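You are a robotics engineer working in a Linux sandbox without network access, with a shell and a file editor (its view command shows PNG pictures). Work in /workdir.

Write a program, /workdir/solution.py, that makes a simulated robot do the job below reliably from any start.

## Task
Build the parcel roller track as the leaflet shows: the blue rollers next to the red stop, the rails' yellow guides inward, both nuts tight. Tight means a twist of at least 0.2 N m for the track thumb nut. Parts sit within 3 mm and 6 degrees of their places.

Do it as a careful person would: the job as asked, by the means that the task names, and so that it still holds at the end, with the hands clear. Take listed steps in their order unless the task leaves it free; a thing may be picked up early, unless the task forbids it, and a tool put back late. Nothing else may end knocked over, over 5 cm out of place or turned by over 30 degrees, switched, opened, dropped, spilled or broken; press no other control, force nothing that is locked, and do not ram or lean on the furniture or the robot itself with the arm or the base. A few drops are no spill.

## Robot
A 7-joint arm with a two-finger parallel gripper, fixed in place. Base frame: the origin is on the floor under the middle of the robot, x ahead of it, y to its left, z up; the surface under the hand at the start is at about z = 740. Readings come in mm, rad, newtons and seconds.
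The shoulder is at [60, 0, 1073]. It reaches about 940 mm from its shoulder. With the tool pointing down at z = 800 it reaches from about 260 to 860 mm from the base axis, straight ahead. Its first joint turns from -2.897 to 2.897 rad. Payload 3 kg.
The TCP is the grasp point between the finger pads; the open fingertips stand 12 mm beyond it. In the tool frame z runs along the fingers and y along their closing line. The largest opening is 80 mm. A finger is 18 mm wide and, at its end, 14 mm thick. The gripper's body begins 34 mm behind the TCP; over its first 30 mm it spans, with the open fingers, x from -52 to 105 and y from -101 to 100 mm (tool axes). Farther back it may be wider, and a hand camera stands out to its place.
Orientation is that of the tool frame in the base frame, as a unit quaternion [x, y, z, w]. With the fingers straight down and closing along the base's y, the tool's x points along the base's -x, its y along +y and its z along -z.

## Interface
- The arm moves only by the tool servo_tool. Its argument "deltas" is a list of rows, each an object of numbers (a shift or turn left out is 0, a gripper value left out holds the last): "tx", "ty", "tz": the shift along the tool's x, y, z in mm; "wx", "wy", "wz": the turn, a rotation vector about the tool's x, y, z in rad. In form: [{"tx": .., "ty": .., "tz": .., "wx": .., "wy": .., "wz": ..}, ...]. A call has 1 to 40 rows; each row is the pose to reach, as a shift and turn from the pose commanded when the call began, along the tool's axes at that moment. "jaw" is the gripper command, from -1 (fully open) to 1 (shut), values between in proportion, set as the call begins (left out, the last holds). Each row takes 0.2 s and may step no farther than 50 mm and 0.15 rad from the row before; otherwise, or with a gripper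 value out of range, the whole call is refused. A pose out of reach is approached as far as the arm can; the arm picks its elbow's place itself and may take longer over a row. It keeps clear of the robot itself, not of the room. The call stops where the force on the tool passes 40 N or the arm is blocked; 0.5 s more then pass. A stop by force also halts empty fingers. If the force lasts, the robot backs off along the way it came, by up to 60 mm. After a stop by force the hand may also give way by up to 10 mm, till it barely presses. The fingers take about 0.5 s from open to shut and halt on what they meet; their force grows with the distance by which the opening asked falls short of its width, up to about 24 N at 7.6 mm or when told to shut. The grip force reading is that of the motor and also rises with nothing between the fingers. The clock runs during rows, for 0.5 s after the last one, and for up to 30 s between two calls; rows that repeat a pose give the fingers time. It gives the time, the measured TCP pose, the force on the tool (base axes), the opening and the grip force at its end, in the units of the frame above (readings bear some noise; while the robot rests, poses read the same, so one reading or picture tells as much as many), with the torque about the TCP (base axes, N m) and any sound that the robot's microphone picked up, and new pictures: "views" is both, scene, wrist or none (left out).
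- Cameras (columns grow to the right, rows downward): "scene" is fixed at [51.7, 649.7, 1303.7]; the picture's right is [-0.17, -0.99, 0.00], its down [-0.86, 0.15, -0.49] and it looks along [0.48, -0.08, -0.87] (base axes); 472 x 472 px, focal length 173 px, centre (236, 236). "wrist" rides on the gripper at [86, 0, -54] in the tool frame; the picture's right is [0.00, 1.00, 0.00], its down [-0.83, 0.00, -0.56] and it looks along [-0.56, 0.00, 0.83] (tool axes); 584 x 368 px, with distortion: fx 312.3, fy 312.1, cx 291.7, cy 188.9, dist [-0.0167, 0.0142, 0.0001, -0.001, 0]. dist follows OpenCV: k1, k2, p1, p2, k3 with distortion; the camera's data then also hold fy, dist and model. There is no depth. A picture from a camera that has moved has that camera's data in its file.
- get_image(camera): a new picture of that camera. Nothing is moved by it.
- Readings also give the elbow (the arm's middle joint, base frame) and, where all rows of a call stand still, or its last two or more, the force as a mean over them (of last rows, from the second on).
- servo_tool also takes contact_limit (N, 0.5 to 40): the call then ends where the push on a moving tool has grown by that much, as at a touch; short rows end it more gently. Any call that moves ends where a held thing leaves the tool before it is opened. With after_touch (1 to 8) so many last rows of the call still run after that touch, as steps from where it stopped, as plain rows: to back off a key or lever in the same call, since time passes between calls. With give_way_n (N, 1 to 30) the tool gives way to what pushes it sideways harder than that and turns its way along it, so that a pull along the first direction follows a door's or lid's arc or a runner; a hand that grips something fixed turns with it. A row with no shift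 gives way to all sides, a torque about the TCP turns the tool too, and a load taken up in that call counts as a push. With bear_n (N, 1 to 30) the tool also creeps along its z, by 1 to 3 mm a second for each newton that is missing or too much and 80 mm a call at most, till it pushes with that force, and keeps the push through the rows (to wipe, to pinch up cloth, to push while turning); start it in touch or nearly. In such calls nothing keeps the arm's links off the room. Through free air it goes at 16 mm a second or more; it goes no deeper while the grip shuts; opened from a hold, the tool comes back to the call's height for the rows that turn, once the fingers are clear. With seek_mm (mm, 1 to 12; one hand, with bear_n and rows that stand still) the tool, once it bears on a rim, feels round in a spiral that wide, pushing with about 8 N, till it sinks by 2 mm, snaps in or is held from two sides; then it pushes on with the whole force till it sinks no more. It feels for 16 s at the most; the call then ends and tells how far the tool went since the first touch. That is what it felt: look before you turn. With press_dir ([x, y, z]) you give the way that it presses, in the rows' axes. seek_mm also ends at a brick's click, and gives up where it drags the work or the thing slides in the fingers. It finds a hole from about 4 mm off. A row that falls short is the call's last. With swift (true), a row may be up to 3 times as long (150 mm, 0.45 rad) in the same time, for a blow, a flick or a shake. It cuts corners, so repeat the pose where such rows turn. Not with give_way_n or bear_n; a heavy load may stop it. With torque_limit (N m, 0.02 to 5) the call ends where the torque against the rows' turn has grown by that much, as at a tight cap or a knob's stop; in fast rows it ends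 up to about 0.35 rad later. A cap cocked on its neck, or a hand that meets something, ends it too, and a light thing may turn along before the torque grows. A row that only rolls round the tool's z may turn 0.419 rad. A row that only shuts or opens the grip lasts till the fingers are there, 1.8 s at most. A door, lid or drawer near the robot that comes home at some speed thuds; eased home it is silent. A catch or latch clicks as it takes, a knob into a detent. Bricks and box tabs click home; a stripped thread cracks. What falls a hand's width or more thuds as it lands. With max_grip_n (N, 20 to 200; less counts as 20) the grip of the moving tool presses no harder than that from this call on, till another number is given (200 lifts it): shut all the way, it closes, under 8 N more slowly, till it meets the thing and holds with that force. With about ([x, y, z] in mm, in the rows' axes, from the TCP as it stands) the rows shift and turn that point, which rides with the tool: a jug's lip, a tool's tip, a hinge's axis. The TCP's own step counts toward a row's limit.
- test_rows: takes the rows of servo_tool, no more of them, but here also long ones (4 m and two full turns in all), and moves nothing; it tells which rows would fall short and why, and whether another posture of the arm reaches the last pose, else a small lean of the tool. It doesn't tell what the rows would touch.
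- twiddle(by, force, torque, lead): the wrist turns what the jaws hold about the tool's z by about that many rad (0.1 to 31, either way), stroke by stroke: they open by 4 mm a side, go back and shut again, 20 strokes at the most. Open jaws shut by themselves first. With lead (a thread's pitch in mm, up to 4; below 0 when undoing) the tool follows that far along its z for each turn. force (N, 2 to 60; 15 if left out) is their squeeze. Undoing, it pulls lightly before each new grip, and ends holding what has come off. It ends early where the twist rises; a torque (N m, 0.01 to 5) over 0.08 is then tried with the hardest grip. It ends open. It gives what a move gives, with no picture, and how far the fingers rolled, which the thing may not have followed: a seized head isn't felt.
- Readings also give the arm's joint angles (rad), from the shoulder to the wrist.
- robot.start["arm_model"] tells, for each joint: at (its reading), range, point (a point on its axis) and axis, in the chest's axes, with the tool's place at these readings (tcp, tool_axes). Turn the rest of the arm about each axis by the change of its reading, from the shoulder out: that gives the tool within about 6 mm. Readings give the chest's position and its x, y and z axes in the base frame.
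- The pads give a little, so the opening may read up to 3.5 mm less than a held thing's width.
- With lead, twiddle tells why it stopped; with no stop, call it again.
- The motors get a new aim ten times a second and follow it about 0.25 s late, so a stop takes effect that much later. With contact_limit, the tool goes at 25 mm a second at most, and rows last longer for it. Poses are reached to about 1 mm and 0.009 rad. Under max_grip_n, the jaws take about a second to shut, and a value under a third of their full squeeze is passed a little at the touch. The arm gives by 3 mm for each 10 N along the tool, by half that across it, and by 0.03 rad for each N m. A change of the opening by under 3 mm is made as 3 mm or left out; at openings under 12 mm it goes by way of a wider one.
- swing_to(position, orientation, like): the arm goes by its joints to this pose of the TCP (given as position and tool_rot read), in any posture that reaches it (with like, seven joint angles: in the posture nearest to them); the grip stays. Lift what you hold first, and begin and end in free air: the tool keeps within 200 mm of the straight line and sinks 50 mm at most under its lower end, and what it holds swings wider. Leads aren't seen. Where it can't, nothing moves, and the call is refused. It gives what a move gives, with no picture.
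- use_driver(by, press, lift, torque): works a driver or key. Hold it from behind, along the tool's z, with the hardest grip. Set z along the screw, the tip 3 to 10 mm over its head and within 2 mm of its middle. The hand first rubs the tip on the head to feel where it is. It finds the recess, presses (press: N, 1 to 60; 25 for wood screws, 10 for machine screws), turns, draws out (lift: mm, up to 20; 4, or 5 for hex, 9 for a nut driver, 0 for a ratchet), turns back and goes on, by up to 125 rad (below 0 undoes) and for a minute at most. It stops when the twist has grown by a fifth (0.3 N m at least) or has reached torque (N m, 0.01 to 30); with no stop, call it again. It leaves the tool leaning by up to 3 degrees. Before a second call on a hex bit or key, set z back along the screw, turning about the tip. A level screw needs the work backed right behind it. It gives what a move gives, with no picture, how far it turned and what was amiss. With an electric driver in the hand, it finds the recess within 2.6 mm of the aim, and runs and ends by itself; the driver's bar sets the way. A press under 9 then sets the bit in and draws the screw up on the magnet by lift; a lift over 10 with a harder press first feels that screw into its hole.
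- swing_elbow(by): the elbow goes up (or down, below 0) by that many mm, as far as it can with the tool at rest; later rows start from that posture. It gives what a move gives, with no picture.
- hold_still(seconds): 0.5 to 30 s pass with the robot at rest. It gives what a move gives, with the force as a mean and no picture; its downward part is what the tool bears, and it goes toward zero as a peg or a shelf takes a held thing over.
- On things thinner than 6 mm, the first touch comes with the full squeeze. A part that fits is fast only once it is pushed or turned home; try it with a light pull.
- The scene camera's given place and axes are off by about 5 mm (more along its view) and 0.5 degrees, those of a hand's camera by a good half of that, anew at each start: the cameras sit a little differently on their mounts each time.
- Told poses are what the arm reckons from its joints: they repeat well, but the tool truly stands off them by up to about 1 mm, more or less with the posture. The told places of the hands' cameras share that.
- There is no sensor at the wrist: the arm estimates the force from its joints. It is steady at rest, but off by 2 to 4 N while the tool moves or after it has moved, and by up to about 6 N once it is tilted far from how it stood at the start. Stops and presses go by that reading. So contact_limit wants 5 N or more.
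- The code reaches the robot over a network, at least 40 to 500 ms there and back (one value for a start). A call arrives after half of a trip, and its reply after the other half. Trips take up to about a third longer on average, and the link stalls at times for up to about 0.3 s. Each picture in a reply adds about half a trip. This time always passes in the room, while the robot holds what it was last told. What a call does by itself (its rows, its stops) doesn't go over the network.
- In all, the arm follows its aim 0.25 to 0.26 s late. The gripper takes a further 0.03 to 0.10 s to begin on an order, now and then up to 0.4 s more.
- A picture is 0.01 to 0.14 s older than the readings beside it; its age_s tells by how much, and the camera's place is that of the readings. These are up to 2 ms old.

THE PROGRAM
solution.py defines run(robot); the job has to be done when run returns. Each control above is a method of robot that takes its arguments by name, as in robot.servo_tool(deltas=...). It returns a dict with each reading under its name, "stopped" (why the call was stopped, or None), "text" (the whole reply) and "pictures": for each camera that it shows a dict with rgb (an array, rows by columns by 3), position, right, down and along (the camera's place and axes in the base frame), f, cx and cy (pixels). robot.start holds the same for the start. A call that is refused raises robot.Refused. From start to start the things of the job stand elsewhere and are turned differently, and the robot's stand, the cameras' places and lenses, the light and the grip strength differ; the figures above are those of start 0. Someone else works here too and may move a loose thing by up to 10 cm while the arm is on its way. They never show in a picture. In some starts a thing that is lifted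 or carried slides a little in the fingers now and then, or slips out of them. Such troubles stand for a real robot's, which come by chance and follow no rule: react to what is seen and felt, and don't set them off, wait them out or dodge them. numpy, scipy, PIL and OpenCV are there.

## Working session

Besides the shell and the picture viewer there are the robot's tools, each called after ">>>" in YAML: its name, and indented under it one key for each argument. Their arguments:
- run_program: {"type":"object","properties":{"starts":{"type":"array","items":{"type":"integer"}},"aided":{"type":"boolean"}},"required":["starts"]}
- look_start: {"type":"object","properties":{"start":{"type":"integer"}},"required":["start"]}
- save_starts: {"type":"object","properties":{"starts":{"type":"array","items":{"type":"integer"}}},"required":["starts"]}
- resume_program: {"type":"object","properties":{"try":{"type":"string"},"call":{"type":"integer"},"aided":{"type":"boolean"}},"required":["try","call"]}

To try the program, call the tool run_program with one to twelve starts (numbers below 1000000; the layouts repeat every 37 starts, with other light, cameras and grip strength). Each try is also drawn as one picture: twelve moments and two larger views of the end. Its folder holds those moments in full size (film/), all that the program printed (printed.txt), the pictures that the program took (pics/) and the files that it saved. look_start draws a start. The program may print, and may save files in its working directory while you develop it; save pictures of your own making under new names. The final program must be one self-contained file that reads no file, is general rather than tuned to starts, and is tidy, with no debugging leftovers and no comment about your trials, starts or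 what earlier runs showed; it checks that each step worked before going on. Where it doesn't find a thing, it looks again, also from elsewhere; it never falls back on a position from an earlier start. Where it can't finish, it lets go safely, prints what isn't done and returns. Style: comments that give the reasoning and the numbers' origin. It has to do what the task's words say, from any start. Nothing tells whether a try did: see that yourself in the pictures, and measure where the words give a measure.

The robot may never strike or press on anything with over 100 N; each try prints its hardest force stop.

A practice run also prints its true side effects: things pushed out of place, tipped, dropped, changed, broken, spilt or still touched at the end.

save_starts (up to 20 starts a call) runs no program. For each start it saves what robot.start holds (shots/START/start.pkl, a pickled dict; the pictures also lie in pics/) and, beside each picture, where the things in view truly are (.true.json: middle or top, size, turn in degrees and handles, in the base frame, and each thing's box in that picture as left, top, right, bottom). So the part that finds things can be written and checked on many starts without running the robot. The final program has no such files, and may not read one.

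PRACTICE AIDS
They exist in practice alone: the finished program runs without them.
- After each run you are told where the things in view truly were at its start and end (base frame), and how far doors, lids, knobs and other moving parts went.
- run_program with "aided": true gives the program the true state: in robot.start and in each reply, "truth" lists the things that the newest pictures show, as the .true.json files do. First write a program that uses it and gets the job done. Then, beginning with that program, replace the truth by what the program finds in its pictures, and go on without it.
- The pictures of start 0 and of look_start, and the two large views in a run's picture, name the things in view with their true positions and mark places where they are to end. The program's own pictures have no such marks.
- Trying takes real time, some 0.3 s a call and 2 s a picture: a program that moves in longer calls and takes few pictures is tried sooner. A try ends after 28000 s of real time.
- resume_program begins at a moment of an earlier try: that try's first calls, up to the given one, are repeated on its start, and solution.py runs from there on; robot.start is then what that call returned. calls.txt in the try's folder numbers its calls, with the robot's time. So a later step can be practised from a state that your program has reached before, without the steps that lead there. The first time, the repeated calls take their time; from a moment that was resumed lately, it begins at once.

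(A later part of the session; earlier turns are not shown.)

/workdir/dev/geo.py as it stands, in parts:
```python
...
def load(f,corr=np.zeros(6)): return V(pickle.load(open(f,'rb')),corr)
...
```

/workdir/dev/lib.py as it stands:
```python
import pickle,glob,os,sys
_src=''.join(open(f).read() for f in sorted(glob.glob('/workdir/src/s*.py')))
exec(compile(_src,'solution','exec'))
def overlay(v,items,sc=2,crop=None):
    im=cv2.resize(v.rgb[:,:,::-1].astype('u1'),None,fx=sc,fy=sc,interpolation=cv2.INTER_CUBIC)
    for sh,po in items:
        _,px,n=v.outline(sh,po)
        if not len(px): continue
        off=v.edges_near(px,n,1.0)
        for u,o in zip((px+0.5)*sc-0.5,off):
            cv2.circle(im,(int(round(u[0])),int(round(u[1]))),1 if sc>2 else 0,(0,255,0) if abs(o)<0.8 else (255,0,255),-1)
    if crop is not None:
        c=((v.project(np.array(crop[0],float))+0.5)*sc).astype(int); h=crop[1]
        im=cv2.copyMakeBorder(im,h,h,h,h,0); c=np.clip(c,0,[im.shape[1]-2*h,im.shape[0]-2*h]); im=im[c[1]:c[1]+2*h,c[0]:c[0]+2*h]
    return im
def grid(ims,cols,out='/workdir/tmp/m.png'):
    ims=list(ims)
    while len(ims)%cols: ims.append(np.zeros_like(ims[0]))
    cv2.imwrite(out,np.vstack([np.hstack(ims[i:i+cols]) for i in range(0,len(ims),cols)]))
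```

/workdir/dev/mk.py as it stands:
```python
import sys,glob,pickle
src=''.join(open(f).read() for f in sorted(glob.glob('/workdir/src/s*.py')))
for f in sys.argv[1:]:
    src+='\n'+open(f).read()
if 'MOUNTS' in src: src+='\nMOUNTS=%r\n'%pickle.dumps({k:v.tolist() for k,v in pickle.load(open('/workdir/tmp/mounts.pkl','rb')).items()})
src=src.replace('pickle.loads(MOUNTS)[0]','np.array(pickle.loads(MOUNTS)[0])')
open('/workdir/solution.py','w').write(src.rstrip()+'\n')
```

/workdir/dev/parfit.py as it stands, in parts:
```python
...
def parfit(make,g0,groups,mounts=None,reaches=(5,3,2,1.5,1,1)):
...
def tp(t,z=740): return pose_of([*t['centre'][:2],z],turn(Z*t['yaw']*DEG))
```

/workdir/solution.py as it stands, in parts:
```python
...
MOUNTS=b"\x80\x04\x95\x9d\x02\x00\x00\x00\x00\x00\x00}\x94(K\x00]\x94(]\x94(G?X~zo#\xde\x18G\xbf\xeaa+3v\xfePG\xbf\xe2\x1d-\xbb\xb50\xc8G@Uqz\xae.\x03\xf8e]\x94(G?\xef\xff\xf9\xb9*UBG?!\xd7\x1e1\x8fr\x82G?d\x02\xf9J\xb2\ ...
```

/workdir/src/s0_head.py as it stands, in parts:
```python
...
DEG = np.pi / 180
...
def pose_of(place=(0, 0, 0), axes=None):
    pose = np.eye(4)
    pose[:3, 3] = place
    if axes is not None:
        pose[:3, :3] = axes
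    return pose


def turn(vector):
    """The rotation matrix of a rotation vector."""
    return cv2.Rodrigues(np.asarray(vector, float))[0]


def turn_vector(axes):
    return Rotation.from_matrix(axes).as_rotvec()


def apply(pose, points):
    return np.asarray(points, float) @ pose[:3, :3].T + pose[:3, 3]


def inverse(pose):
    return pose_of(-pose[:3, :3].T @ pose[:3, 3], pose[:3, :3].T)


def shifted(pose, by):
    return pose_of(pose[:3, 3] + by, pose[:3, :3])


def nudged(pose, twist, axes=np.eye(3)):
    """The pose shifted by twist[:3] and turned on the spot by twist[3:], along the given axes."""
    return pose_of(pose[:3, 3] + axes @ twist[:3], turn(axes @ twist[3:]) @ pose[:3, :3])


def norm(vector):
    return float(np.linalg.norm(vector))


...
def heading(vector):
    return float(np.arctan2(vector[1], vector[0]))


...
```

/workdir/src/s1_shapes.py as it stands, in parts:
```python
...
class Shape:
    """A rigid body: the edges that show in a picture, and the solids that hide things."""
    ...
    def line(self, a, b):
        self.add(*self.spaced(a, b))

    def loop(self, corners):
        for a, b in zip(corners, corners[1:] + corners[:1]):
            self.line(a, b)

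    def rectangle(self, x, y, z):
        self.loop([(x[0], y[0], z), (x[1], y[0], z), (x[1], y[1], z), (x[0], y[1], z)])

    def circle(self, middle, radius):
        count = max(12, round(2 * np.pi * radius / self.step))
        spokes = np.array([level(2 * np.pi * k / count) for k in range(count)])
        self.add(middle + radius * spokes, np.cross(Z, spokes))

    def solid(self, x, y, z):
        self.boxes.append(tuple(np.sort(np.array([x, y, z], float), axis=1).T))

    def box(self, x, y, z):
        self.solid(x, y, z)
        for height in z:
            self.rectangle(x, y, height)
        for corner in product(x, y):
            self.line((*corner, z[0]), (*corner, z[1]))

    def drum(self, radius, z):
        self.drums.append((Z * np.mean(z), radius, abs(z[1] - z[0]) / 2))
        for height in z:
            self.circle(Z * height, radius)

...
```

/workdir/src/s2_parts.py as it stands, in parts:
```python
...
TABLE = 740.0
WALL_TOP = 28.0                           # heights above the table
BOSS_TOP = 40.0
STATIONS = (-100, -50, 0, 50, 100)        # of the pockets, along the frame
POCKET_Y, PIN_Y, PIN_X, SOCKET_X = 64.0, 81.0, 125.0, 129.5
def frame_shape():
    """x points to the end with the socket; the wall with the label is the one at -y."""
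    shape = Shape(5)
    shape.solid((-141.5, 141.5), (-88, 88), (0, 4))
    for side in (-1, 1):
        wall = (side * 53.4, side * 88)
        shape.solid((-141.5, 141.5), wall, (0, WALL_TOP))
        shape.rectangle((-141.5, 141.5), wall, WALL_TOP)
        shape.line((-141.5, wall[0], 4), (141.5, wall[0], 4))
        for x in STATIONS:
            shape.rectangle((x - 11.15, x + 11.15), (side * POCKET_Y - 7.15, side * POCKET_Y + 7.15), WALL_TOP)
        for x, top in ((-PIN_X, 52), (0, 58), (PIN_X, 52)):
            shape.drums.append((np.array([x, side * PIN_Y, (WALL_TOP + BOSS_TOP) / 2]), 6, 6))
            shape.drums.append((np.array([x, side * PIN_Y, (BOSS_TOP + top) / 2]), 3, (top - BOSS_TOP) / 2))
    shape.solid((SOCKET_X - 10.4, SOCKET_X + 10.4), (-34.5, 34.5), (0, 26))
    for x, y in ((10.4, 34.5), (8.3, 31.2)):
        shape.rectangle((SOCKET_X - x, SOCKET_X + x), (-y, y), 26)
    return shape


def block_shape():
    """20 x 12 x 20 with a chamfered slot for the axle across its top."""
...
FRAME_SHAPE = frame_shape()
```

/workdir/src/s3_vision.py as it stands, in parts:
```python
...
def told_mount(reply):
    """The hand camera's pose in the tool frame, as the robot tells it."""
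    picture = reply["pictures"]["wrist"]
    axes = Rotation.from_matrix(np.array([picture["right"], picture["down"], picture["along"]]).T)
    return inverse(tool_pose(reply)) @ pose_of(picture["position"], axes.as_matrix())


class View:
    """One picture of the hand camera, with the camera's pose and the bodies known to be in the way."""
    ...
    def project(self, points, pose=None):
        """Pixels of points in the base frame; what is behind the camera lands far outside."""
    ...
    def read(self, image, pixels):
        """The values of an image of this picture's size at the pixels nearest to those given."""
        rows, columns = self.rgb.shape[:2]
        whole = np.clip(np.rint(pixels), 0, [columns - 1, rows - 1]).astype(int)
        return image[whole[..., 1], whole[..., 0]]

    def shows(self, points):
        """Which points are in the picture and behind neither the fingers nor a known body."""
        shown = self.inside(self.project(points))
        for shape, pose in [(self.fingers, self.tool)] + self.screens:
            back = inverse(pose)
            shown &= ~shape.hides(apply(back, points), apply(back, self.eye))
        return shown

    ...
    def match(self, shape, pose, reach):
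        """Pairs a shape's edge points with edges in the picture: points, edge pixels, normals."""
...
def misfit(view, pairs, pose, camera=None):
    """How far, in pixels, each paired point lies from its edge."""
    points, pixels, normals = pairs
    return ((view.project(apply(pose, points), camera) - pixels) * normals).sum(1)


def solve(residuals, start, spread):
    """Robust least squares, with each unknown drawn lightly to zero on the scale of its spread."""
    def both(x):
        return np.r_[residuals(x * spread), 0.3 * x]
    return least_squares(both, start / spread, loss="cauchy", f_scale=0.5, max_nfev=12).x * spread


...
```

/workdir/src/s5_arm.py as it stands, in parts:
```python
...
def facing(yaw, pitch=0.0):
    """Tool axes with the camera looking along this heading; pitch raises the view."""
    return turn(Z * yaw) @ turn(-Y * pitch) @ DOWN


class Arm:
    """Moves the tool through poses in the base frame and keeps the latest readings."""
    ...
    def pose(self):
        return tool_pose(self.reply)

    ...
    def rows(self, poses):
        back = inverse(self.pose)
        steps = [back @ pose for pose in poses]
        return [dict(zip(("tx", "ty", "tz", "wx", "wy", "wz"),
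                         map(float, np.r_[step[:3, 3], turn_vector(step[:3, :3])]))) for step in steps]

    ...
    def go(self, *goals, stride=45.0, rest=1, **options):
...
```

```bash
cd /workdir && grep -v "^     \['chest" runs/010_start0/printed.txt | cut -c1-260 | sed 's/array//g; s/stopped in row \([0-9]*\): the force on the tool changed.*tool got/TOUCH\1/' | head -60
```

```text
look None [323.7 541.9 890. ] F [1.3, 0.1, -0.9] [1.22, 0.57, -0.98] M [0.2, -0.05, -0.07] w 80.1 0.2 (([-0.27, -0.07,  0.33]), ([-0.11, -0.05, -0.03]))
look None [360.8 532.7 890.4] F [0.9, 0.4, 0.2] [0.83, 0.68, 0.29] M [0.09, 0.06, -0.12] w 80.1 0.0 (([ 0.07,  0.43, -0.07]), ([-0.02,  0.16, -0.09]))
[349.76254522 570.37635093 740.31046356] -43.21686689434452 [(0.838012958963283, 463), (0.8525798525798526, 407)]
hover None [383.  242.6 810.9] F [1.0, -0.1, 0.6] [1.41, 0.42, -0.14] M [0.19, 0.02, -0.15] w 60.0 0.0 (([ 0.29, -0.27,  0.1 ]), ([-0.05,  0.11,  0.23]))
[382.62569079 243.23842628 740.        ] -43.17298736201985 (0.9487179487179487, 117)
pre None [382.5 244.1 781.3] F [0.1, 0.1, -1.3] [0.43, 0.49, -1.39] M [0.21, -0.09, -0.12] w 27.0 0.0 (([-0.54,  0.68, -0.3 ]), ([-0.05,  0.11,  0.05]))
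down TOUCH1 [382.4 243.3 774.1] F [1.4, 0.0, 1.2] None M [0.22, 0.03, -0.02] w 27.0 0.0 (([ 0.11,  0.21, -8.1 ]),
again None [383.  243.6 773.6] F [-3.7, -1.4, 22.3] None M [-0.37, -0.26, -0.14] w 26.7 0.1 (([-0.52, -0.03, -7.6 ]), ([ 0.74, -0.55, -0.2 ]))
shut stopped in row 1: the force on the tool passed its limit at 40 N (the readings are from after the stop); the commanded pose is now the measured one [383.  243.4 773.2] F [0.3, 0.2, 0.8] None M [0.15, -0.06, 0.0] w 18.9 23.7 (([-0.37, -0.16, -7.2 ]), 
above None [393.8 617.9 806.7] F [0.8, 0.8, -0.3] [1.04, 1.07, -0.98] M [0.18, -0.09, -0.13] w 18.9 24.6 (([-0.41,  0.62,  0.81]), ([ 0.05, -0.11,  0.06]))
in hand [ 0.13 -1.85  1.06] [-1.36 -0.1   0.03] (0.8350515463917526, 97)
frame [ 0.01 -0.04 -0.28] (0.9834254143646409, 181)
aim None [394.6 617.4 804. ] F [0.9, 0.1, -0.5] [0.83, 0.18, -0.26] M [0.21, -0.13, -0.29] w 18.9 23.9 (([ 0.42, -0.39, -0.8 ]), ([0.09, 0.23, 0.13]))
aim None [394.8 618.3 802.4] F [-0.2, 0.2, 0.0] [0.22, 0.33, -0.12] M [0.14, -0.25, -0.34] w 18.9 24.0 (([-0.32,  0.11,  0.82]), ([-0.24, -0.16, -0.33]))
in -3 None [393.8 617.9 799.7] F [-1.8, -2.1, 6.1] [-1.76, -2.05, 6.22] M [0.05, -0.04, -0.25] w 18.9 23.9 (([0.65, 0.56, 0.49]), ([-0.  ,  0.44, -0.08]))
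in -7 None [394.1 617.8 792.4] F [-3.6, -5.7, 5.5] [-3.59, -5.82, 5.46] M [0.14, -0.07, -0.23] w 18.9 23.7 (([0.75, 0.36, 7.79]), ([ 0.02, -0.18, -0.07]))
in -10 None [394.4 618.1 792.3] F [-5.5, -6.9, 9.4] [-5.66, -7.17, 9.5] M [0.12, 0.0, -0.21] w 18.9 23.9 (([0.33, 0.35, 7.9 ]), ([ 0.02, -0.18, -0.07]))
in -13 None [395.2 618.9 791.6] F [-4.1, -6.9, 14.8] [-4.78, -7.2, 14.94] M [0.12, -0.04, -0.18] w 18.9 23.8 (([-0.78,  0.33,  8.64]), ([-0.08, -0.22,  0.29]))
in -16 TOUCH5 [395.9 619.6 789.7] F [0.9, -0.1, 3.9] None M [-0.02, -0.04, -0.2] w 18.9 24.0 (([-1.7 ,  0.32, 10.
open None [396.1 620.4 789.4] F [1.9, 0.6, 0.0] [1.54, 0.51, 0.81] M [0.0, -0.01, -0.23] w 27.0 0.1 (([-2.41,  0.73, 10.89]), ([ 0.01, -0.43,  0.18]))
placed [-0.2773993  61.88892308 21.67981495]
[{'name': 'bearing block', 'centre': [394.0, 617.0, 771.0], 'size': [20.0, 12.0, 22.0], 'yaw': -43.0, 'tilt': 0, 'foot_top_z': [760.0, 782.0]}]
hover None [404.7 210.9 812.3] F [0.7, 0.2, -0.3] [1.01, 0.43, -0.98] M [0.25, 0.0, 0.01] w 60.0 0.0 (([-1.32, -1.08, -1.3 ]), ([ 0.22,  0.07, -0.36]))
[401.97775833 211.76234336 740.        ] -53.590141572947154 (0.9401709401709402, 117)
pre None [402.1 211.2 780.8] F [1.0, 0.5, 0.0] [1.31, 0.63, -0.29] M [0.21, 0.02, -0.12] w 27.0 0.0 (([ 0.24, -0.53,  0.2 ]), ([-0.15, -0.29,  0.16]))
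down None [401.7 212.2 765.7] F [1.8, -1.1, 0.3] None M [0.32, 0.06, -0.01] w 27.0 0.1 (([-0.04,  0.52,  0.3 ]), ([ 0.25, -0.04,  0.05]))
again None [402.6 212.2 765.7] F [0.0, 0.2, 0.2] None M [0.13, -0.06, -0.05] w 27.0 0.1 (([-0.76, -0.02,  0.3 ]), ([-0.25,  0.4 ,  0.05]))
shut None [401.8 211.9 766.8] F [1.5, 0.4, -0.7] None M [0.19, 0.1, -0.15] w 19.2 24.3 (([ 0.06,  0.22, -0.8 ]), ([0.22, 0.07, 0.16]))
above None [427.7 582.9 802.5] F [0.2, 1.0, -1.0] [0.84, 0.94, -1.05] M [0.08, -0.01, -0.14] w 19.2 23.5 (([ 1.45,  1.55, -1.39]), ([-0.17, -0.18, -0.04]))
in hand [-0.28 -2.49  1.2 ] [-0.92 -0.47 -0.54] (0.8369565217391305, 92)
frame [-0.08  0.05 -0.42] (0.8586956521739131, 184)
aim None [431.4 584.1 797.1] F [0.9, 1.2, -0.1] [0.91, 0.9, 0.06] M [0.05, -0.05, -0.13] w 19.2 24.2 (([ 0.16,  0.08, -0.58]), ([ 0.24, -0.28, -0.31]))
aim None [431.8 583.9 795.8] F [0.5, 0.4, -0.3] [0.47, 0.5, -0.19] M [0.18, -0.04, -0.08] w 19.2 24.2 (([ 0.05, -0.35,  0.72]), ([-0.15,  0.05,  0.2 ]))
in -3 TOUCH5 [431.  583.5 794.4] F [0.6, 0.9, 0.8] [-3.09, -5.66, 8.72] M [0.05, 0.03, 0.03] w 19.2 24.2 (([ 0.87
open None [431.  583.5 794.3] F [1.2, 1.4, 0.1] [1.1, 1.32, 0.19] M [0.04, 0.01, 0.01] w 27.3 0.1 (([ 0.87, -0.03, -0.79]), ([ 0.01,  0.25, -0.05]))
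placed [50.16071722 62.15339195 21.6506048 ]
[{'name': 'bearing block', 'centre': [394.0, 617.0, 771.0], 'size': [20.0, 12.0, 22.0], 'yaw': -43.0, 'tilt': 0, 'foot_top_z': [760.0, 782.0]}, {'name': 'bearing block', 'centre': [430.0, 582.0, 771.0], 'size': [20.0, 12.0, 22.0], 'yaw': -43.0, 'tilt': 0, 'foo
hover None [309.4 283.3 811.6] F [1.0, 0.6, 0.5] [1.13, 0.93, -0.25] M [0.16, -0.03, -0.11] w 60.3 0.0 (([ 0.92, -0.02, -0.6 ]), ([-0.2 ,  0.16,  0.1 ]))
[309.97584931 283.85507126 740.        ] -41.715081893797084 (0.9572649572649573, 117)
pre None [309.9 284.  780.5] F [1.4, 0.5, -0.3] [1.21, 0.77, -0.6] M [0.09, 0.02, -0.17] w 27.3 0.0 (([-0.06,  0.15,  0.5 ]), ([ 0.3 , -0.12, -0.13]))
down None [310.1 283.9 766.4] F [2.2, 1.1, -0.7] None M [0.05, 0.07, -0.08] w 27.3 0.1 (([-0.12, -0.06, -0.4 ]), ([-0.25,  0.27, -0.13]))
again None [310.  283.9 766.5] F [1.6, 0.9, 0.3] None M [0.09, 0.07, -0.1] w 27.3 0.1 (([-0.05,  0.01, -0.5 ]), ([ 0.26, -0.01,  0.49]))
shut None [309.9 283.6 765.6] F [1.4, 1.5, 0.0] None M [0.01, 0.07, -0.15] w 19.2 24.4 (([ 0.24, -0.11,  0.4 ]), ([-0.07, -0.41,  0.02]))
above None [304.8 524.4 799.6] F [2.0, 0.9, 0.1] [1.69, 0.78, -0.45] M [0.08, 0.09, -0.13] w 19.5 24.2 (([0.06, 1.4 , 0.31]), ([-0.04,  0.36, -0.27]))
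in hand [-0.44 -1.04  0.39] [0.21 1.84 1.63] (0.7222222222222222, 90)
frame [-0.07 -0.38 -0.14] (0.864406779661017, 177)
aim None [306.7 523.8 795.8] F [0.6, 0.2, 0.0] [0.72, 0.1, 0.03] M [0.08, -0.02, -0.14] w 19.5 24.0 (([-0.08, -0.79,  0.61]), ([-0.05, -0.04,  0.17]))
aim None [305.8 523.8 796.8] F [0.3, -0.5, 0.3] [0.36, -0.44, 0.3] M [0.11, -0.09, -0.19] w 19.5 23.6 (([ 0.55, -0.19, -0.41]), ([-0.05, -0.05,  0.06]))
in -3 None [305.2 524.5 793.3] F [-1.2, -2.6, 5.7] [-1.25, -2.58, 5.68] M [0.13, -0.04, -0.07] w 19.5 23.6 (([0.47, 0.75, 0.06]), ([-0.05, -0.05,  0.06]))
in -7 TOUCH4 [305.7 524.  785.9] F [1.1, -0.8, 0.6] None M [0.3, 0.1, -0.13] w 19.5 24.1 (([0.51, 0.27, 7.48]), a
open None [306.7 524.7 785.9] F [1.7, 1.3, -0.6] [1.5, 0.79, -0.33] M [0.05, 0.11, -0.17] w 27.6 0.0 (([-0.69,  0.05,  7.49]), ([-0.03,  0.21,  0.06]))
placed [ -0.15051316 -65.16741353  21.77747428]
[{'name': 'bearing block', 'centre': [306.0, 524.0, 771.0], 'size': [20.0, 12.0, 22.0], 'yaw': -45.0, 'tilt': 0, 'foot_top_z': [760.0, 782.0]}, {'name': 'bearing block', 'centre': [394.0, 617.0, 771.0], 'size': [20.0, 12.0, 22.0], 'yaw': -43.0, 'tilt': 0, 'foo
```

```bash
cd /workdir && cat > tmp/q.py <<'E'
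exec(open('dev/lib.py').read())
m=pickle.load(open('tmp/mounts.pkl','rb'))[0]
V=[View(pickle.load(open(f,'rb')),m) for f in sorted(glob.glob('runs/010_start0/e*.pkl'))]
B=block_shape()
P=pose_of([401.97775833,211.76234336,740],turn(Z*-53.59*DEG))
ims=[overlay(V[5],[],6,(P[:3,3]+Z*10,250)),overlay(V[6],[],6,(V[6].tool[:3,3]-Z*22,250)),overlay(V[7],[],6,([430,582,771],250))]
ims+=[overlay(V[5],[(B,P)],6,(P[:3,3]+Z*10,250)),overlay(V[9],[],6,(V[9].tool[:3,3]-Z*22,250)),overlay(V[10],[],6,([306,524,771],250))]
grid(ims,3)
E
python tmp/q.py
```

```text
(no output)
```

View /workdir/tmp/m.png

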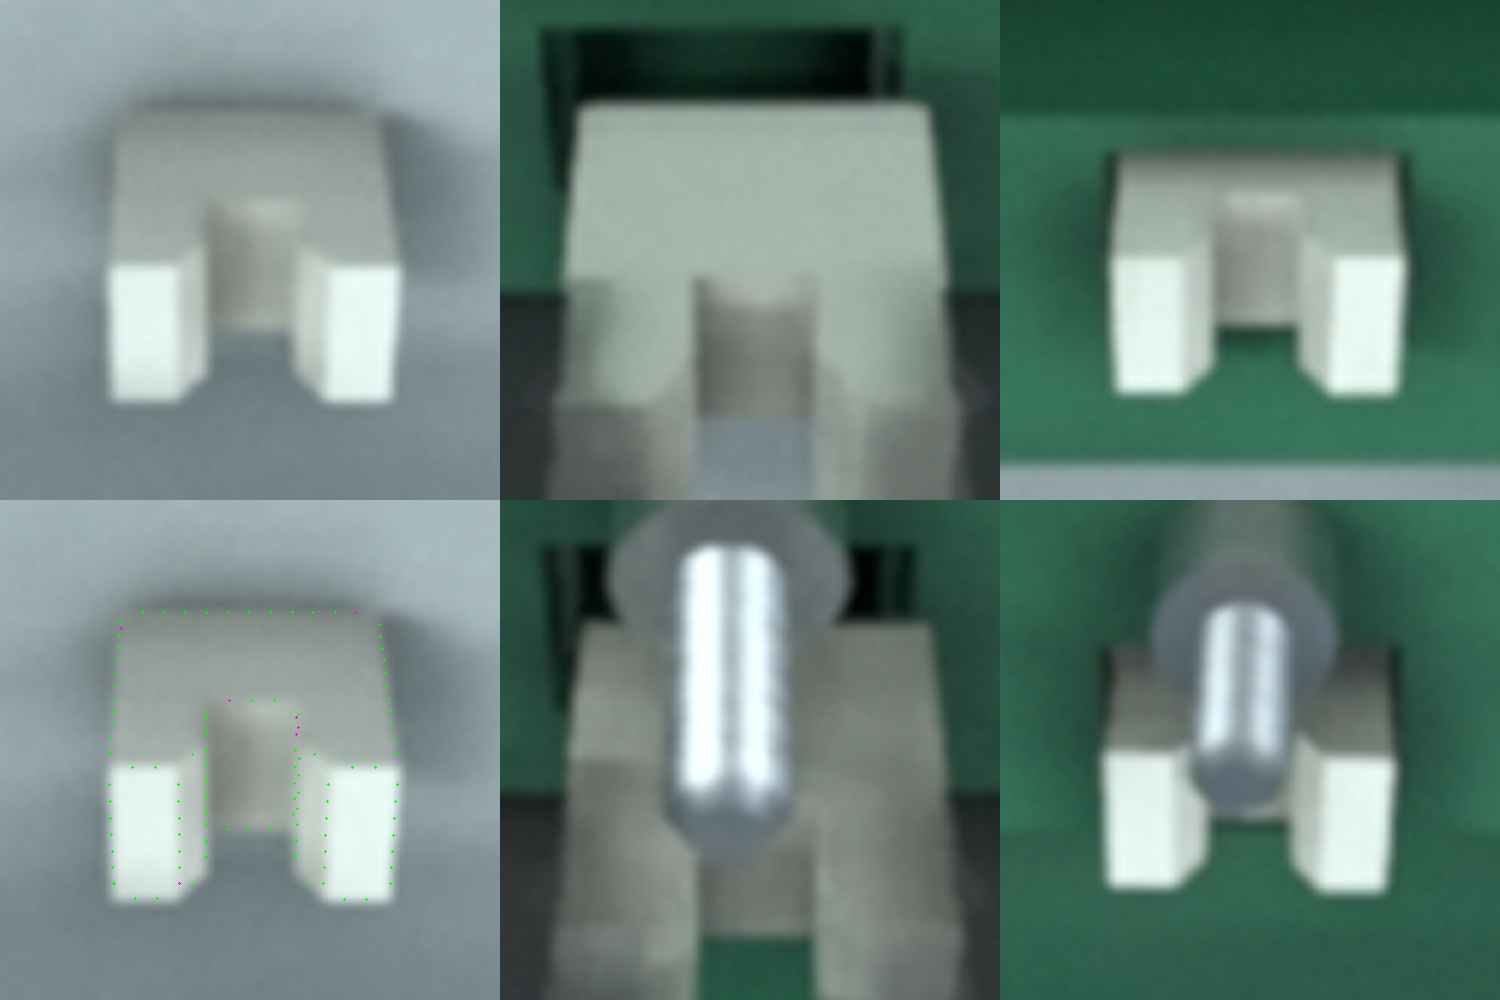

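```bash
cd /workdir && cat > dev/exp2.py <<'E'
import pickle
def run(robot):
    arm=Arm(robot); mount=pickle.loads(MOUNTS)[0]
    F=pose_of([349.8,570.3,740],turn(Z*-43.2*DEG))
    ax=F[:3,:3]@facing(90*DEG)
    arm.go(pose_of(apply(F,[0,0,120]),ax),opening=0,rest=3)
    def seq(tag,rows,n,**kw):
        p0=arm.pose; tot=np.zeros(3); out=[]
        for i in range(n):
            arm.reply=robot.servo_tool(deltas=rows,**kw); tot+=[rows[-1].get(k,0) for k in('tx','ty','tz')]
            d=inverse(p0)@arm.pose; out.append(np.r_[d[:3,3]-tot,turn_vector(d[:3,:3])/DEG].round(2).tolist())
        print(tag); [print('   ',o) for o in out]
    seq('zero',[{'tx':0}],4)
    seq('0.2x',[{'tx':0.2}],6)
    seq('0.6y',[{'ty':0.6}],5)
    seq('2z',[{'tz':2}],5)
    seq('-2z rest',[{'tz':-2}]*4,5)
    seq('2z contact',[{'tz':1},{'tz':2}],5,contact_limit=8)
    seq('10x',[{'tx':10}],2); seq('-10x',[{'tx':-10}],4)
    def touch(tag,p,top,ax=ax):
        arm.go(shifted(arm.pose,Z*(850-arm.pose[2,3])),pose_of([p[0],p[1],850],ax),pose_of([p[0],p[1],740+top+12+6],ax))
        arm.go(pose_of([p[0],p[1],740+top+12-6],ax),contact_limit=6,stride=1.5,rest=0)
        print(tag,round(arm.pose[2,3]-752,2),arm.reply['contact_force'],bool(arm.reply['stopped']))
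    touch('floor',apply(F,[0,0,0]),5)
    touch('wall',apply(F,[-75,78,0]),29)
    touch('wall',apply(F,[75,-78,0]),29)
    touch('stud',apply(F,[4,-81,0]),58)
    touch('pin',apply(F,[129,-81,0]),53)
    touch('socket',apply(F,[129.5,0,0]),27)
    touch('table',apply(F,[200,-30,0]),0)
    touch('roller',[167,755,0],31,facing(130*DEG))
    touch('nut',[529,625,0],31)
E
python dev/mk.py dev/exp2.py
```

```text
(no output)
```

>>> run_program:
  starts: [0]

```text
start 0: the program ran to its end; ended at 74 s after 55 calls; force stops 1, the hardest at 40 N; side effects: track nut is still touched; picture: runs/011_start0/film.png
truly, at the start (base frame, mm): track frame middle [350.0, 570.0, 769.0], turned -43.0 degrees; bearing block middle [310.0, 284.0, 751.0], turned -42.0 degrees; bearing block middle [383.0, 243.0, 751.0], turned -43.0 degrees; bearing block middle [546.0, 221.0, 751.0], turned -63.0 degrees; bearing block middle [335.0, 368.0, 751.0], turned -68.0 degrees; bearing block middle [414.0, 321.0, 751.0], turned -24.0 degrees; bearing block middle [403.0, 211.0, 751.0], turned -54.0 degrees; bearing block middle [505.0, 432.0, 751.0], turned -35.0 degrees; bearing block middle [532.0, 394.0, 751.0], turned -53.0 degrees; bearing block middle [565.0, 427.0, 751.0], turned -65.0 degrees; bearing block middle [429.0, 370.0, 751.0], turned -38.0 degrees; steel roller middle [124.0, 719.0, 759.0], turned 40.0 degrees; steel roller middle [167.0, 755.0, 759.0], turned 40.0 degrees; steel roller middle [253.0, 827.0, 759.0], turned 40.0 degrees; blue brake roller middle [81.0, 683.0, 759.0], turned 40.0 degrees; blue brake roller middle [210.0, 791.0, 759.0], turned 40.0 degrees
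truly, at the end (base frame, mm): track frame middle [350.0, 570.0, 769.0], turned -43.0 degrees; bearing block middle [310.0, 284.0, 751.0], turned -42.0 degrees; bearing block middle [335.0, 368.0, 751.0], turned -68.0 degrees; bearing block middle [414.0, 321.0, 751.0], turned -24.0 degrees; steel roller middle [124.0, 719.0, 759.0], turned 40.0 degrees; steel roller middle [167.0, 755.0, 759.0], turned 40.0 degrees; steel roller middle [253.0, 828.0, 759.0], turned 40.0 degrees; blue brake roller middle [81.0, 683.0, 759.0], turned 40.0 degrees; blue brake roller middle [210.0, 791.0, 759.0], turned 40.0 degrees; guide rail middle [180.0, 449.0, 751.0], turned -52.0 degrees; guide rail middle [237.0, 500.0, 751.0], turned -45.0 degrees; red end stop middle [522.0, 339.0, 771.0], turned 48.0 degrees; track thumb nut middle [529.0, 625.0, 756.0], turned -31.0 degrees; track thumb nut middle [583.0, 360.0, 756.0], turned -41.0 degrees; track leaflet middle [482.0, 860.0, 873.0], turned -45.0 degrees; battery cover middle [654.0, 265.0, 746.0], turned -45.0 degrees
zero
    [0.0, -0.14, -0.1, 0.0, 0.0, 0.0]
    [0.07, -0.07, -0.0, 0.0, 0.0, 0.0]
    [0.07, -0.07, -0.1, 0.0, 0.0, 0.0]
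    [0.0, -0.14, -0.1, 0.0, 0.0, 0.0]
0.2x
    [-0.2, 0.0, 0.0, 0.0, 0.0, 0.0]
    [-0.33, 0.07, -0.0, 0.0, 0.0, 0.0]
    [-0.53, 0.07, -0.0, 0.0, 0.0, 0.0]
    [-0.45, 0.22, 0.2, 0.0, 0.0, 0.0]
    [-0.46, 0.86, -0.1, 0.0, 0.0, 0.0]
    [0.21, 0.04, -0.0, 0.0, 0.0, 0.0]
0.6y
    [-0.0, -0.46, -0.0, 0.0, 0.0, 0.0]
    [-0.12, 0.56, -0.0, 0.0, 0.0, 0.0]
    [-0.19, -0.11, -0.0, 0.0, 0.0, 0.0]
    [0.56, 0.23, 0.2, 0.0, 0.0, 0.0]
    [-0.58, 0.02, -0.0, 0.0, 0.0, 0.0]
2z
    [0.07, 0.07, 0.3, 0.0, 0.0, 0.0]
    [0.15, 0.01, 0.3, 0.0, 0.0, 0.0]
    [0.15, 0.15, 0.3, 0.0, 0.0, 0.0]
    [0.08, 0.08, 0.3, 0.0, 0.0, 0.0]
    [0.08, 0.22, 0.5, 0.0, 0.0, 0.0]
-2z rest
    [-0.14, -0.15, 0.2, 0.0, 0.0, 0.0]
    [-0.15, -0.01, 0.1, 0.0, 0.0, 0.0]
    [-0.0, -0.29, 0.1, 0.0, 0.0, 0.0]
    [0.06, -0.22, 0.1, 0.0, 0.0, 0.0]
    [-0.29, -0.3, 0.3, 0.0, 0.0, 0.0]
2z contact
    [0.28, 0.29, -0.7, 0.0, 0.0, 0.0]
    [0.07, 0.36, -0.1, 0.0, 0.0, 0.0]
    [0.35, 0.37, -0.0, 0.0, 0.0, 0.0]
    [0.22, 0.22, -0.9, 0.0, 0.0, 0.0]
    [0.29, 0.3, -1.0, 0.0, 0.0, 0.0]
10x
    [0.1, 0.51, 0.28, 0.05, -0.11, 0.0]
    [-0.05, 0.16, 0.46, 0.05, -0.11, 0.0]
-10x
    [0.51, 0.29, 0.23, -0.05, 0.11, -0.0]
    [0.83, -0.06, -0.03, -0.05, 0.11, -0.0]
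    [0.65, -0.22, -0.39, -0.05, 0.11, -0.0]
    [1.03, -0.07, 0.34, -0.05, 0.11, -0.0]
floor 6.2 [0.9, 0.0, 0.5] True
wall 30.3 [0.7, -1.3, 0.1] True
wall 30.2 [2.1, -0.6, 0.7] True
stud 58.3 [0.5, -0.8, 1.7] True
pin 53.2 [0.9, -0.3, 0.6] True
socket 28.2 [1.9, 0.0, 0.5] True
table 13.5 [0.8, 0.0, 1.6] True
roller 32.4 [1.6, -0.1, 0.8] True
nut 32.2 [1.8, 0.6, 0.4] True
```

```bash
cd /workdir && python - <<'E'
import re
s=open('src/s2_parts.py').read()
s=s.replace("WALL_TOP = 28.0 ","WALL_TOP = 30.0 ").replace("BOSS_TOP = 40.0","BOSS_TOP = 42.0").replace("(0, 4))","(0, 6))").replace("wall[0], 4)","wall[0], 6)").replace("(0, 26))","(0, 28))").replace("(-y, y), 26)","(-y, y), 28)").replace("(-PIN_X, 52), (0, 58), (PIN_X, 52)","(-PIN_X, 53), (0, 58), (PIN_X, 53)")
open('src/s2_parts.py','w').write(s)
E
cat tmp/q.py > /dev/null; cat > tmp/cal.py <<'E'
exec(open('dev/parfit.py').read())
def calibrate(replies,F,zfree=0.0):
    m0=told_mount(replies[0]); vs=[View(r,m0) for r in replies]
    spread=np.array([3,3,3,.01,.01,.01,5,5,max(zfree,1e-3),.03]); x=np.zeros(10)
    def un(x): return nudged(m0,x[:6]),nudged(F,np.r_[x[6:9],0,0,x[9]])
    for reach in (6,5,3,2,1.5,1,1):
        m,f=un(x)
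        for v in vs: v.pose=v.tool@m
        pairs=[v.match(FRAME_SHAPE,f,reach) for v in vs]
        def res(x):
            m,f=un(x); return np.concatenate([misfit(v,p,f,v.tool@m) for v,p in zip(vs,pairs)])
        x=solve(res,x,spread)
    return *un(x),np.median(abs(res(x))),x
M={}
for s in S:
    rs=[r for n,r in R[s] if n=='frame']; t=[t for r in rs for t in r['truth'] if t['name']=='track frame'][0]
    for zf in (3,0):
        m,f,e,x=calibrate(rs,tp(t),zf); print(s,zf,m[:3,3].round(2),told_mount(rs[0])[:3,3].round(1),f[:3,3].round(2),t['centre'],round(heading(f[:3,0])/DEG,2),t['yaw'],e.round(3))
    M[s]=m
pickle.dump(M,open('tmp/mounts.pkl','wb'))
E
python tmp/cal.py
```

```text
0 3 [ 85.65  -0.5  -51.91] [ 86.5  -1.  -53.3] [350.09 570.31 738.72] [350.0, 570.0, 769.0] -43.29 -43.0 0.201
0 0 [ 85.45  -0.69 -53.4 ] [ 86.5  -1.  -53.3] [350.1  570.32 740.  ] [350.0, 570.0, 769.0] -43.19 -43.0 0.211
5 3 [ 87.28  -0.18 -55.48] [ 85.6  -0.6 -53.8] [336.88 589.56 739.53] [337.0, 590.0, 769.0] -42.96 -43.0 0.184
5 0 [ 87.21  -0.25 -56.01] [ 85.6  -0.6 -53.8] [336.88 589.57 740.  ] [337.0, 590.0, 769.0] -42.92 -43.0 0.187
7 3 [ 82.85  -0.38 -49.55] [ 85.8  -0.9 -53.3] [348.94 575.17 739.84] [349.0, 575.0, 769.0] -48.47 -48.0 0.262
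7 0 [ 82.83  -0.38 -49.74] [ 85.8  -0.9 -53.3] [348.94 575.17 740.  ] [349.0, 575.0, 769.0] -48.46 -48.0 0.263
10 3 [ 82.7   -2.17 -53.34] [ 86.8   0.4 -53.2] [371.58 603.42 738.99] [372.0, 603.0, 769.0] -56.0 -57.0 0.163
10 0 [ 82.56  -2.29 -54.5 ] [ 86.8   0.4 -53.2] [371.58 603.43 740.  ] [372.0, 603.0, 769.0] -55.93 -57.0 0.165
```

```bash
cd /workdir && cat > tmp/q.py <<'E'
exec(open('dev/parfit.py').read())
M=pickle.load(open('tmp/mounts.pkl','rb'))
def block(g):
    L,W,H,a,b,c,d,z0=g; s=Shape(1.6)
    pr=[(-L,z0),(L,z0),(L,H),(a,H),(b,c),(b,d),(-b,d),(-b,c),(-a,H),(-L,H)]
    for y in(-W,W): s.loop([(x,y,z) for x,z in pr])
    for x,z in pr: s.line((x,-W,z),(x,W,z))
    s.solid((-L,L),(-W,W),(z0,d))
    for k in(-1,1): s.solid((k*b,k*L),(-W,W),(z0,c)); s.solid((k*a,k*L),(-W,W),(z0,H))
    return s
def stop(g):
    s=Shape(3); s.box((-g[0],g[0]),(-g[1],g[1]),(g[3],g[2])); return s
def nut(g):
    s=Shape(2); s.drum(g[0],(g[4],g[1])); s.drum(g[2],(g[1],g[3])); return s
def rail(g):
    L,y0,y1,y2,t,H,r,hx,z0=g; s=Shape(4.1)
    s.rectangle((-L,L),(y1,y2),t); s.rectangle((-L,L),(y0,y1),H); s.solid((-L,L),(y0,y2),(0,t)); s.solid((-L,L),(y0,y1),(0,H)); s.line((-L,y0,z0),(L,y0,z0))
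    for x in(-hx,0,hx): s.circle(np.array([x,0,t]),r)
    return s
def groups(tag,name,f):
    out=[]
    for s in S:
        rs=[r for n,r in R[s] if n==tag]
        if tag=='rail': rs=rs[2:]
        if tag=='roller': rs=rs[2:]
        if not rs: continue
        vs=[View(r,M[s]) for r in rs]
        ts=[t for t in rs[-1]['truth'] if t['name']==name]
        if not ts: continue
        t=min(ts,key=lambda t:norm(vs[-1].project(np.array(t['centre']))-vs[-1].centre))
        out.append((vs,f(t),t))
    return out
fr=[1,1,0,0,0,1]
g=groups('block','bearing block',tp); print(g[0][2])
parfit(block,[10,6,22,5.2,3.3,19,14,2],[(v,p,fr) for v,p,t in g],reaches=(3,2,1.5,1,1))
g=groups('stop','red end stop',tp); print([t for _,_,t in g])
parfit(stop,[7,30,62,2],[(v,p if t['size'][0]<20 else p@pose_of((0,0,0),turn(Z*np.pi/2)),fr) for v,p,t in g])
g=groups('nut','track thumb nut',tp); print(g[0][2])
parfit(nut,[9.2,21,13.6,31,1],[(v,p,[1,1,0,0,0,0]) for v,p,t in g])
g=groups('rail','guide rail',lambda t:tp(t)@pose_of((0,8,0))); print(g[0][2])
parfit(rail,[135,-25,-21,9,3,22,3.6,125,1],[(v,p,fr) for v,p,t in g])
g=groups('roller','steel roller',lambda t:tp(t,759)@pose_of((0,0,0),turn(X*np.pi/2))); print(g[0][2])
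_,P,_=parfit(roller,[13,49.5,3,69],[(v,p,[1,1,1,0,0,1]) for v,p,t in g]); print([p[2,3].round(2) for p in P])
E
python tmp/q.py
```

```text
{'name': 'bearing block', 'centre': [310.0, 284.0, 751.0], 'size': [20.0, 12.0, 22.0], 'yaw': -42.0, 'tilt': 0, 'foot_top_z': [740.0, 762.0]}
block [10.06, 6.02, 22.04, 5.25, 3.39, 18.92, 13.97, 1.85] med 0.28
[]Traceback (most recent call last):
  File "/workdir/tmp/q.py", line 37, in <module>
    parfit(stop,[7,30,62,2],[(v,p if t['size'][0]<20 else p@pose_of((0,0,0),turn(Z*np.pi/2)),fr) for v,p,t in g])
    ~~~~~~^^^^^^^^^^^^^^^^^^^^^^^^^^^^^^^^^^^^^^^^^^^^^^^^^^^^^^^^^^^^^^^^^^^^^^^^^^^^^^^^^^^^^^^^^^^^^^^^^^^^^^^
  File "<string>", line 66, in parfit
    return func(*args, **kwargs)
    vector_fun = VectorFunction(
        fun_wrapped,
    ...<6 lines>...
        workers=workers
    )
    self._update_fun()
    ~~~~~~~~~~~~~~~~^^
    self.f = self.fun_wrapped(xp_copy(self.x))
             ~~~~~~~~~~~~~~~~^^^^^^^^^^^^^^^^^
    return np.atleast_1d(self.fun(x))
                         ~~~~~~~~^^^
    return self.f(x, *self.args, **self.kwargs)
           ~~~~~~^^^^^^^^^^^^^^^^^^^^^^^^^^^^^^
  File "<string>", line 65, in res
ValueError: need at least one array to concatenate
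```

```bash
cd /workdir && sed -i "s/ts=\[t for t in rs\[-1\]\['truth'\] if t\['name'\]==name\]/ts=[t for n,r in R[s] for t in r['truth'] if t['name']==name]/; /^parfit(block/d" tmp/q.py && python tmp/q.py
```

```text
{'name': 'bearing block', 'centre': [310.0, 284.0, 751.0], 'size': [20.0, 12.0, 22.0], 'yaw': -42.0, 'tilt': 0, 'foot_top_z': [740.0, 762.0]}
[{'name': 'red end stop', 'centre': [522.0, 339.0, 771.0], 'size': [14.0, 60.0, 63.0], 'yaw': 49.0, 'tilt': 0, 'foot_top_z': [740.0, 803.0]}, {'name': 'red end stop', 'centre': [537.0, 354.0, 771.0], 'size': [14.0, 60.0, 63.0], 'yaw': 52.0, 'tilt': 0, 'foot_top_z': [740.0, 803.0]}, {'name': 'red end stop', 'centre': [518.0, 378.0, 771.0], 'size': [14.0, 60.0, 63.0], 'yaw': 31.0, 'tilt': 0, 'foot_top_z': [740.0, 803.0]}]
stop [6.94, 30.11, 61.92, 1.97] med 0.22
{'name': 'track thumb nut', 'centre': [583.0, 360.0, 756.0], 'size': [27.0, 27.0, 32.0], 'yaw': -41.0, 'tilt': 0, 'foot_top_z': [740.0, 772.0]}
nut [8.83, 20.66, 13.77, 30.4, -0.0] med 0.28
{'name': 'guide rail', 'centre': [180.0, 449.0, 751.0], 'size': [270.0, 34.0, 22.0], 'yaw': -52.0, 'tilt': 0, 'foot_top_z': [740.0, 762.0]}
rail [135.25, -24.9, -21.18, 9.03, 3.9, 21.43, 3.64, 125.22, 5.26] med 0.25
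{'name': 'steel roller', 'centre': [124.0, 719.0, 759.0], 'size': [26.0, 139.0, 26.0], 'yaw': 40.0, 'tilt': 0, 'foot_top_z': [746.0, 772.0]}
roller [13.02, 49.99, 2.92, 68.92] med 0.23
[np.float64(759.14), np.float64(759.08), np.float64(759.17), np.float64(759.35)]
```

```bash
cd /workdir && cat > tmp/q.py <<'E'
exec(open('dev/parfit.py').read())
M=pickle.load(open('tmp/mounts.pkl','rb'))
np.set_printoptions(precision=2,suppress=True,linewidth=160)
def feats(v,pts):
    im=cv2.GaussianBlur(v.rgb,(0,0),1.0); L=np.log(im+4)
    pts=pts[v.shows(pts)]
    if not len(pts): return np.zeros((0,3))
    l=v.read(L,v.project(pts)); return np.c_[(l[:,0]+l[:,1])/2-l[:,2],l[:,0]-l[:,1],l.mean(1)]
rng=np.random.default_rng(0)
for s in S:
    out={}
    for n,r in R[s]:
        v=View(r,M[s])
        for t in r['truth']:
            P=tp(t); nm=t['name']; u=rng.uniform(-1,1,(30,3))
            if nm=='track frame':
                out.setdefault('table',[]).append(feats(v,apply(P,u*[10,60,0]+[175,0,0]))); pts=u*[100,40,0]+[0,0,6]
            elif nm=='bearing block': pts=u*[6,3,3]+[0,0,11]
            elif 'roller' in nm: pts=u*[6,40,6]+[0,0,19]
            elif 'stop' in nm: pts=u*[3,20,20]+[0,0,32]
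            elif 'nut' in nm: pts=u*[4,4,8]+[0,0,18]
            elif 'rail' in nm: pts=u*[120,0.2,0]+[0,-15,20]
            elif 'ribbed' in nm: pts=u*[2,30,0]+[28,0,5]
            else: continue
            out.setdefault(nm,[]).append(feats(v,apply(P,pts)))
    T=np.median(np.vstack(out['table']),0); print(s,T)
    for nm,a in out.items():
        a=np.vstack(a)-T
        if len(a): print(f'  {nm:18s}',*[np.percentile(a[:,k],[5,25,50,75,95]) for k in range(3)])
E
python tmp/q.py
```

```text
0 [-0.08 -0.11  5.07]
  table              [-0.02 -0.01  0.    0.    0.01] [-0.24 -0.01  0.    0.    0.01] [-0.54 -0.13  0.    0.09  0.17]
  track frame        [-0.06 -0.04 -0.02 -0.01  0.01] [-0.65 -0.57 -0.49 -0.36 -0.25] [-0.82 -0.62 -0.53 -0.43 -0.28]
  bearing block      [0.06 0.07 0.08 0.1  0.11] [0.02 0.04 0.04 0.05 0.06] [-0.49 -0.23 -0.07  0.1   0.38]
  steel roller       [-0.05 -0.03 -0.01  0.02  0.07] [-0.    0.02  0.02  0.04  0.1 ] [-0.54 -0.09  0.19  0.41  0.48]
  blue brake roller  [-0.85 -0.81 -0.78 -0.75 -0.6 ] [-0.52 -0.48 -0.45 -0.41 -0.28] [-1.02 -0.52 -0.4  -0.35 -0.29]
  guide rail         [0.8  0.96 1.07 1.24 1.44] [0.21 0.22 0.23 0.24 0.25] [-0.63 -0.31 -0.21 -0.07  0.1 ]
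  red end stop       [0.47 0.58 0.62 0.63 0.69] [0.89 1.09 1.14 1.16 1.26] [-0.93 -0.8  -0.61 -0.45 -0.33]
  track thumb nut    [-0.05 -0.04 -0.04 -0.03 -0.02] [-0.05 -0.03 -0.03 -0.01 -0.  ] [-1.43 -1.35 -1.29 -0.98 -0.86]
  ribbed board       [-0.07 -0.01  0.18  0.42  0.52] [-0.02  0.02  0.14  0.26  0.32] [-1.44 -0.63 -0.39 -0.23  0.24]
5 [-0.13 -0.1   4.84]
  table              [-0.01 -0.    0.    0.    0.01] [-0.2  -0.    0.    0.    0.01] [-0.66 -0.1   0.    0.08  0.15]
  track frame        [-0.05 -0.03 -0.02  0.    0.02] [-0.64 -0.57 -0.49 -0.37 -0.25] [-0.88 -0.71 -0.6  -0.49 -0.35]
  bearing block      [0.07 0.08 0.09 0.1  0.11] [0.03 0.04 0.05 0.06 0.06] [-0.45 -0.26 -0.1   0.08  0.41]
  steel roller       [-0.06 -0.03 -0.    0.01  0.04] [-0.01  0.01  0.02  0.03  0.05] [-0.73 -0.14  0.15  0.37  0.59]
  blue brake roller  [-0.88 -0.84 -0.81 -0.78 -0.75] [-0.55 -0.5  -0.47 -0.44 -0.4 ] [-0.96 -0.6  -0.47 -0.39 -0.32]
  guide rail         [0.88 1.03 1.18 1.3  1.45] [0.23 0.24 0.25 0.26 0.28] [-0.77 -0.44 -0.18 -0.1  -0.01]
  red end stop       [0.46 0.52 0.62 0.65 0.68] [0.92 1.01 1.16 1.22 1.26] [-1.3  -1.1  -0.87 -0.44 -0.41]
  track thumb nut    [-0.08 -0.06 -0.04 -0.03 -0.02] [-0.06 -0.03 -0.01  0.    0.02] [-1.81 -1.6  -1.31 -1.04 -0.87]
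  ribbed board       [-0.05 -0.    0.26  0.4   0.51] [-0.02  0.02  0.2   0.25  0.31] [-1.71 -1.03 -0.53 -0.34  0.26]
7 [-0.03 -0.07  5.03]
  table              [-0.02 -0.01  0.    0.    0.01] [-0.13 -0.01  0.    0.01  0.01] [-0.82 -0.3   0.    0.06  0.13]
  track frame        [-0.05 -0.04 -0.02 -0.01  0.01] [-0.63 -0.57 -0.5  -0.42 -0.3 ] [-0.96 -0.74 -0.67 -0.6  -0.48]
  bearing block      [0.06 0.07 0.08 0.09 0.14] [0.02 0.03 0.04 0.05 0.07] [-0.87 -0.44 -0.27 -0.    0.35]
  steel roller       [-0.05 -0.02 -0.01 -0.01  0.02] [-0.01  0.01  0.01  0.03  0.06] [-0.73 -0.31 -0.11  0.05  0.29]
  blue brake roller  [-0.88 -0.86 -0.84 -0.8  -0.74] [-0.54 -0.52 -0.5  -0.46 -0.4 ] [-1.03 -0.82 -0.66 -0.55 -0.46]
  guide rail         [0.91 1.14 1.26 1.36 1.52] [0.22 0.24 0.25 0.25 0.26] [-0.95 -0.44 -0.28 -0.2  -0.07]
  red end stop       [0.47 0.52 0.59 0.65 0.67] [0.9  1.   1.11 1.19 1.24] [-1.3  -1.14 -1.01 -0.77 -0.54]
  track thumb nut    [-0.05 -0.04 -0.03 -0.02 -0.01] [-0.03 -0.01 -0.    0.01  0.01] [-1.64 -1.39 -1.14 -0.95 -0.78]
  ribbed board       [-0.08 -0.01  0.26  0.43  0.53] [-0.02  0.02  0.18  0.25  0.31] [-1.72 -0.99 -0.66 -0.49 -0.04]
10 [-0.04 -0.08  4.8 ]
  table              [-0.04 -0.01  0.    0.    0.02] [-0.19 -0.01  0.    0.01  0.02] [-0.72 -0.3   0.    0.07  0.17]
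  track frame        [-0.08 -0.05 -0.04 -0.02  0.01] [-0.66 -0.61 -0.56 -0.49 -0.35] [-1.02 -0.77 -0.68 -0.61 -0.49]
  bearing block      [0.06 0.08 0.09 0.1  0.12] [0.02 0.04 0.05 0.06 0.07] [-0.45 -0.19 -0.02  0.12  0.42]
  steel roller       [-0.11 -0.07 -0.04 -0.03  0.01] [-0.04 -0.02  0.01  0.02  0.06] [-0.83 -0.45 -0.22  0.13  0.41]
  blue brake roller  [-0.95 -0.91 -0.87 -0.84 -0.7 ] [-0.63 -0.58 -0.53 -0.49 -0.37] [-1.39 -0.88 -0.72 -0.6  -0.48]
```

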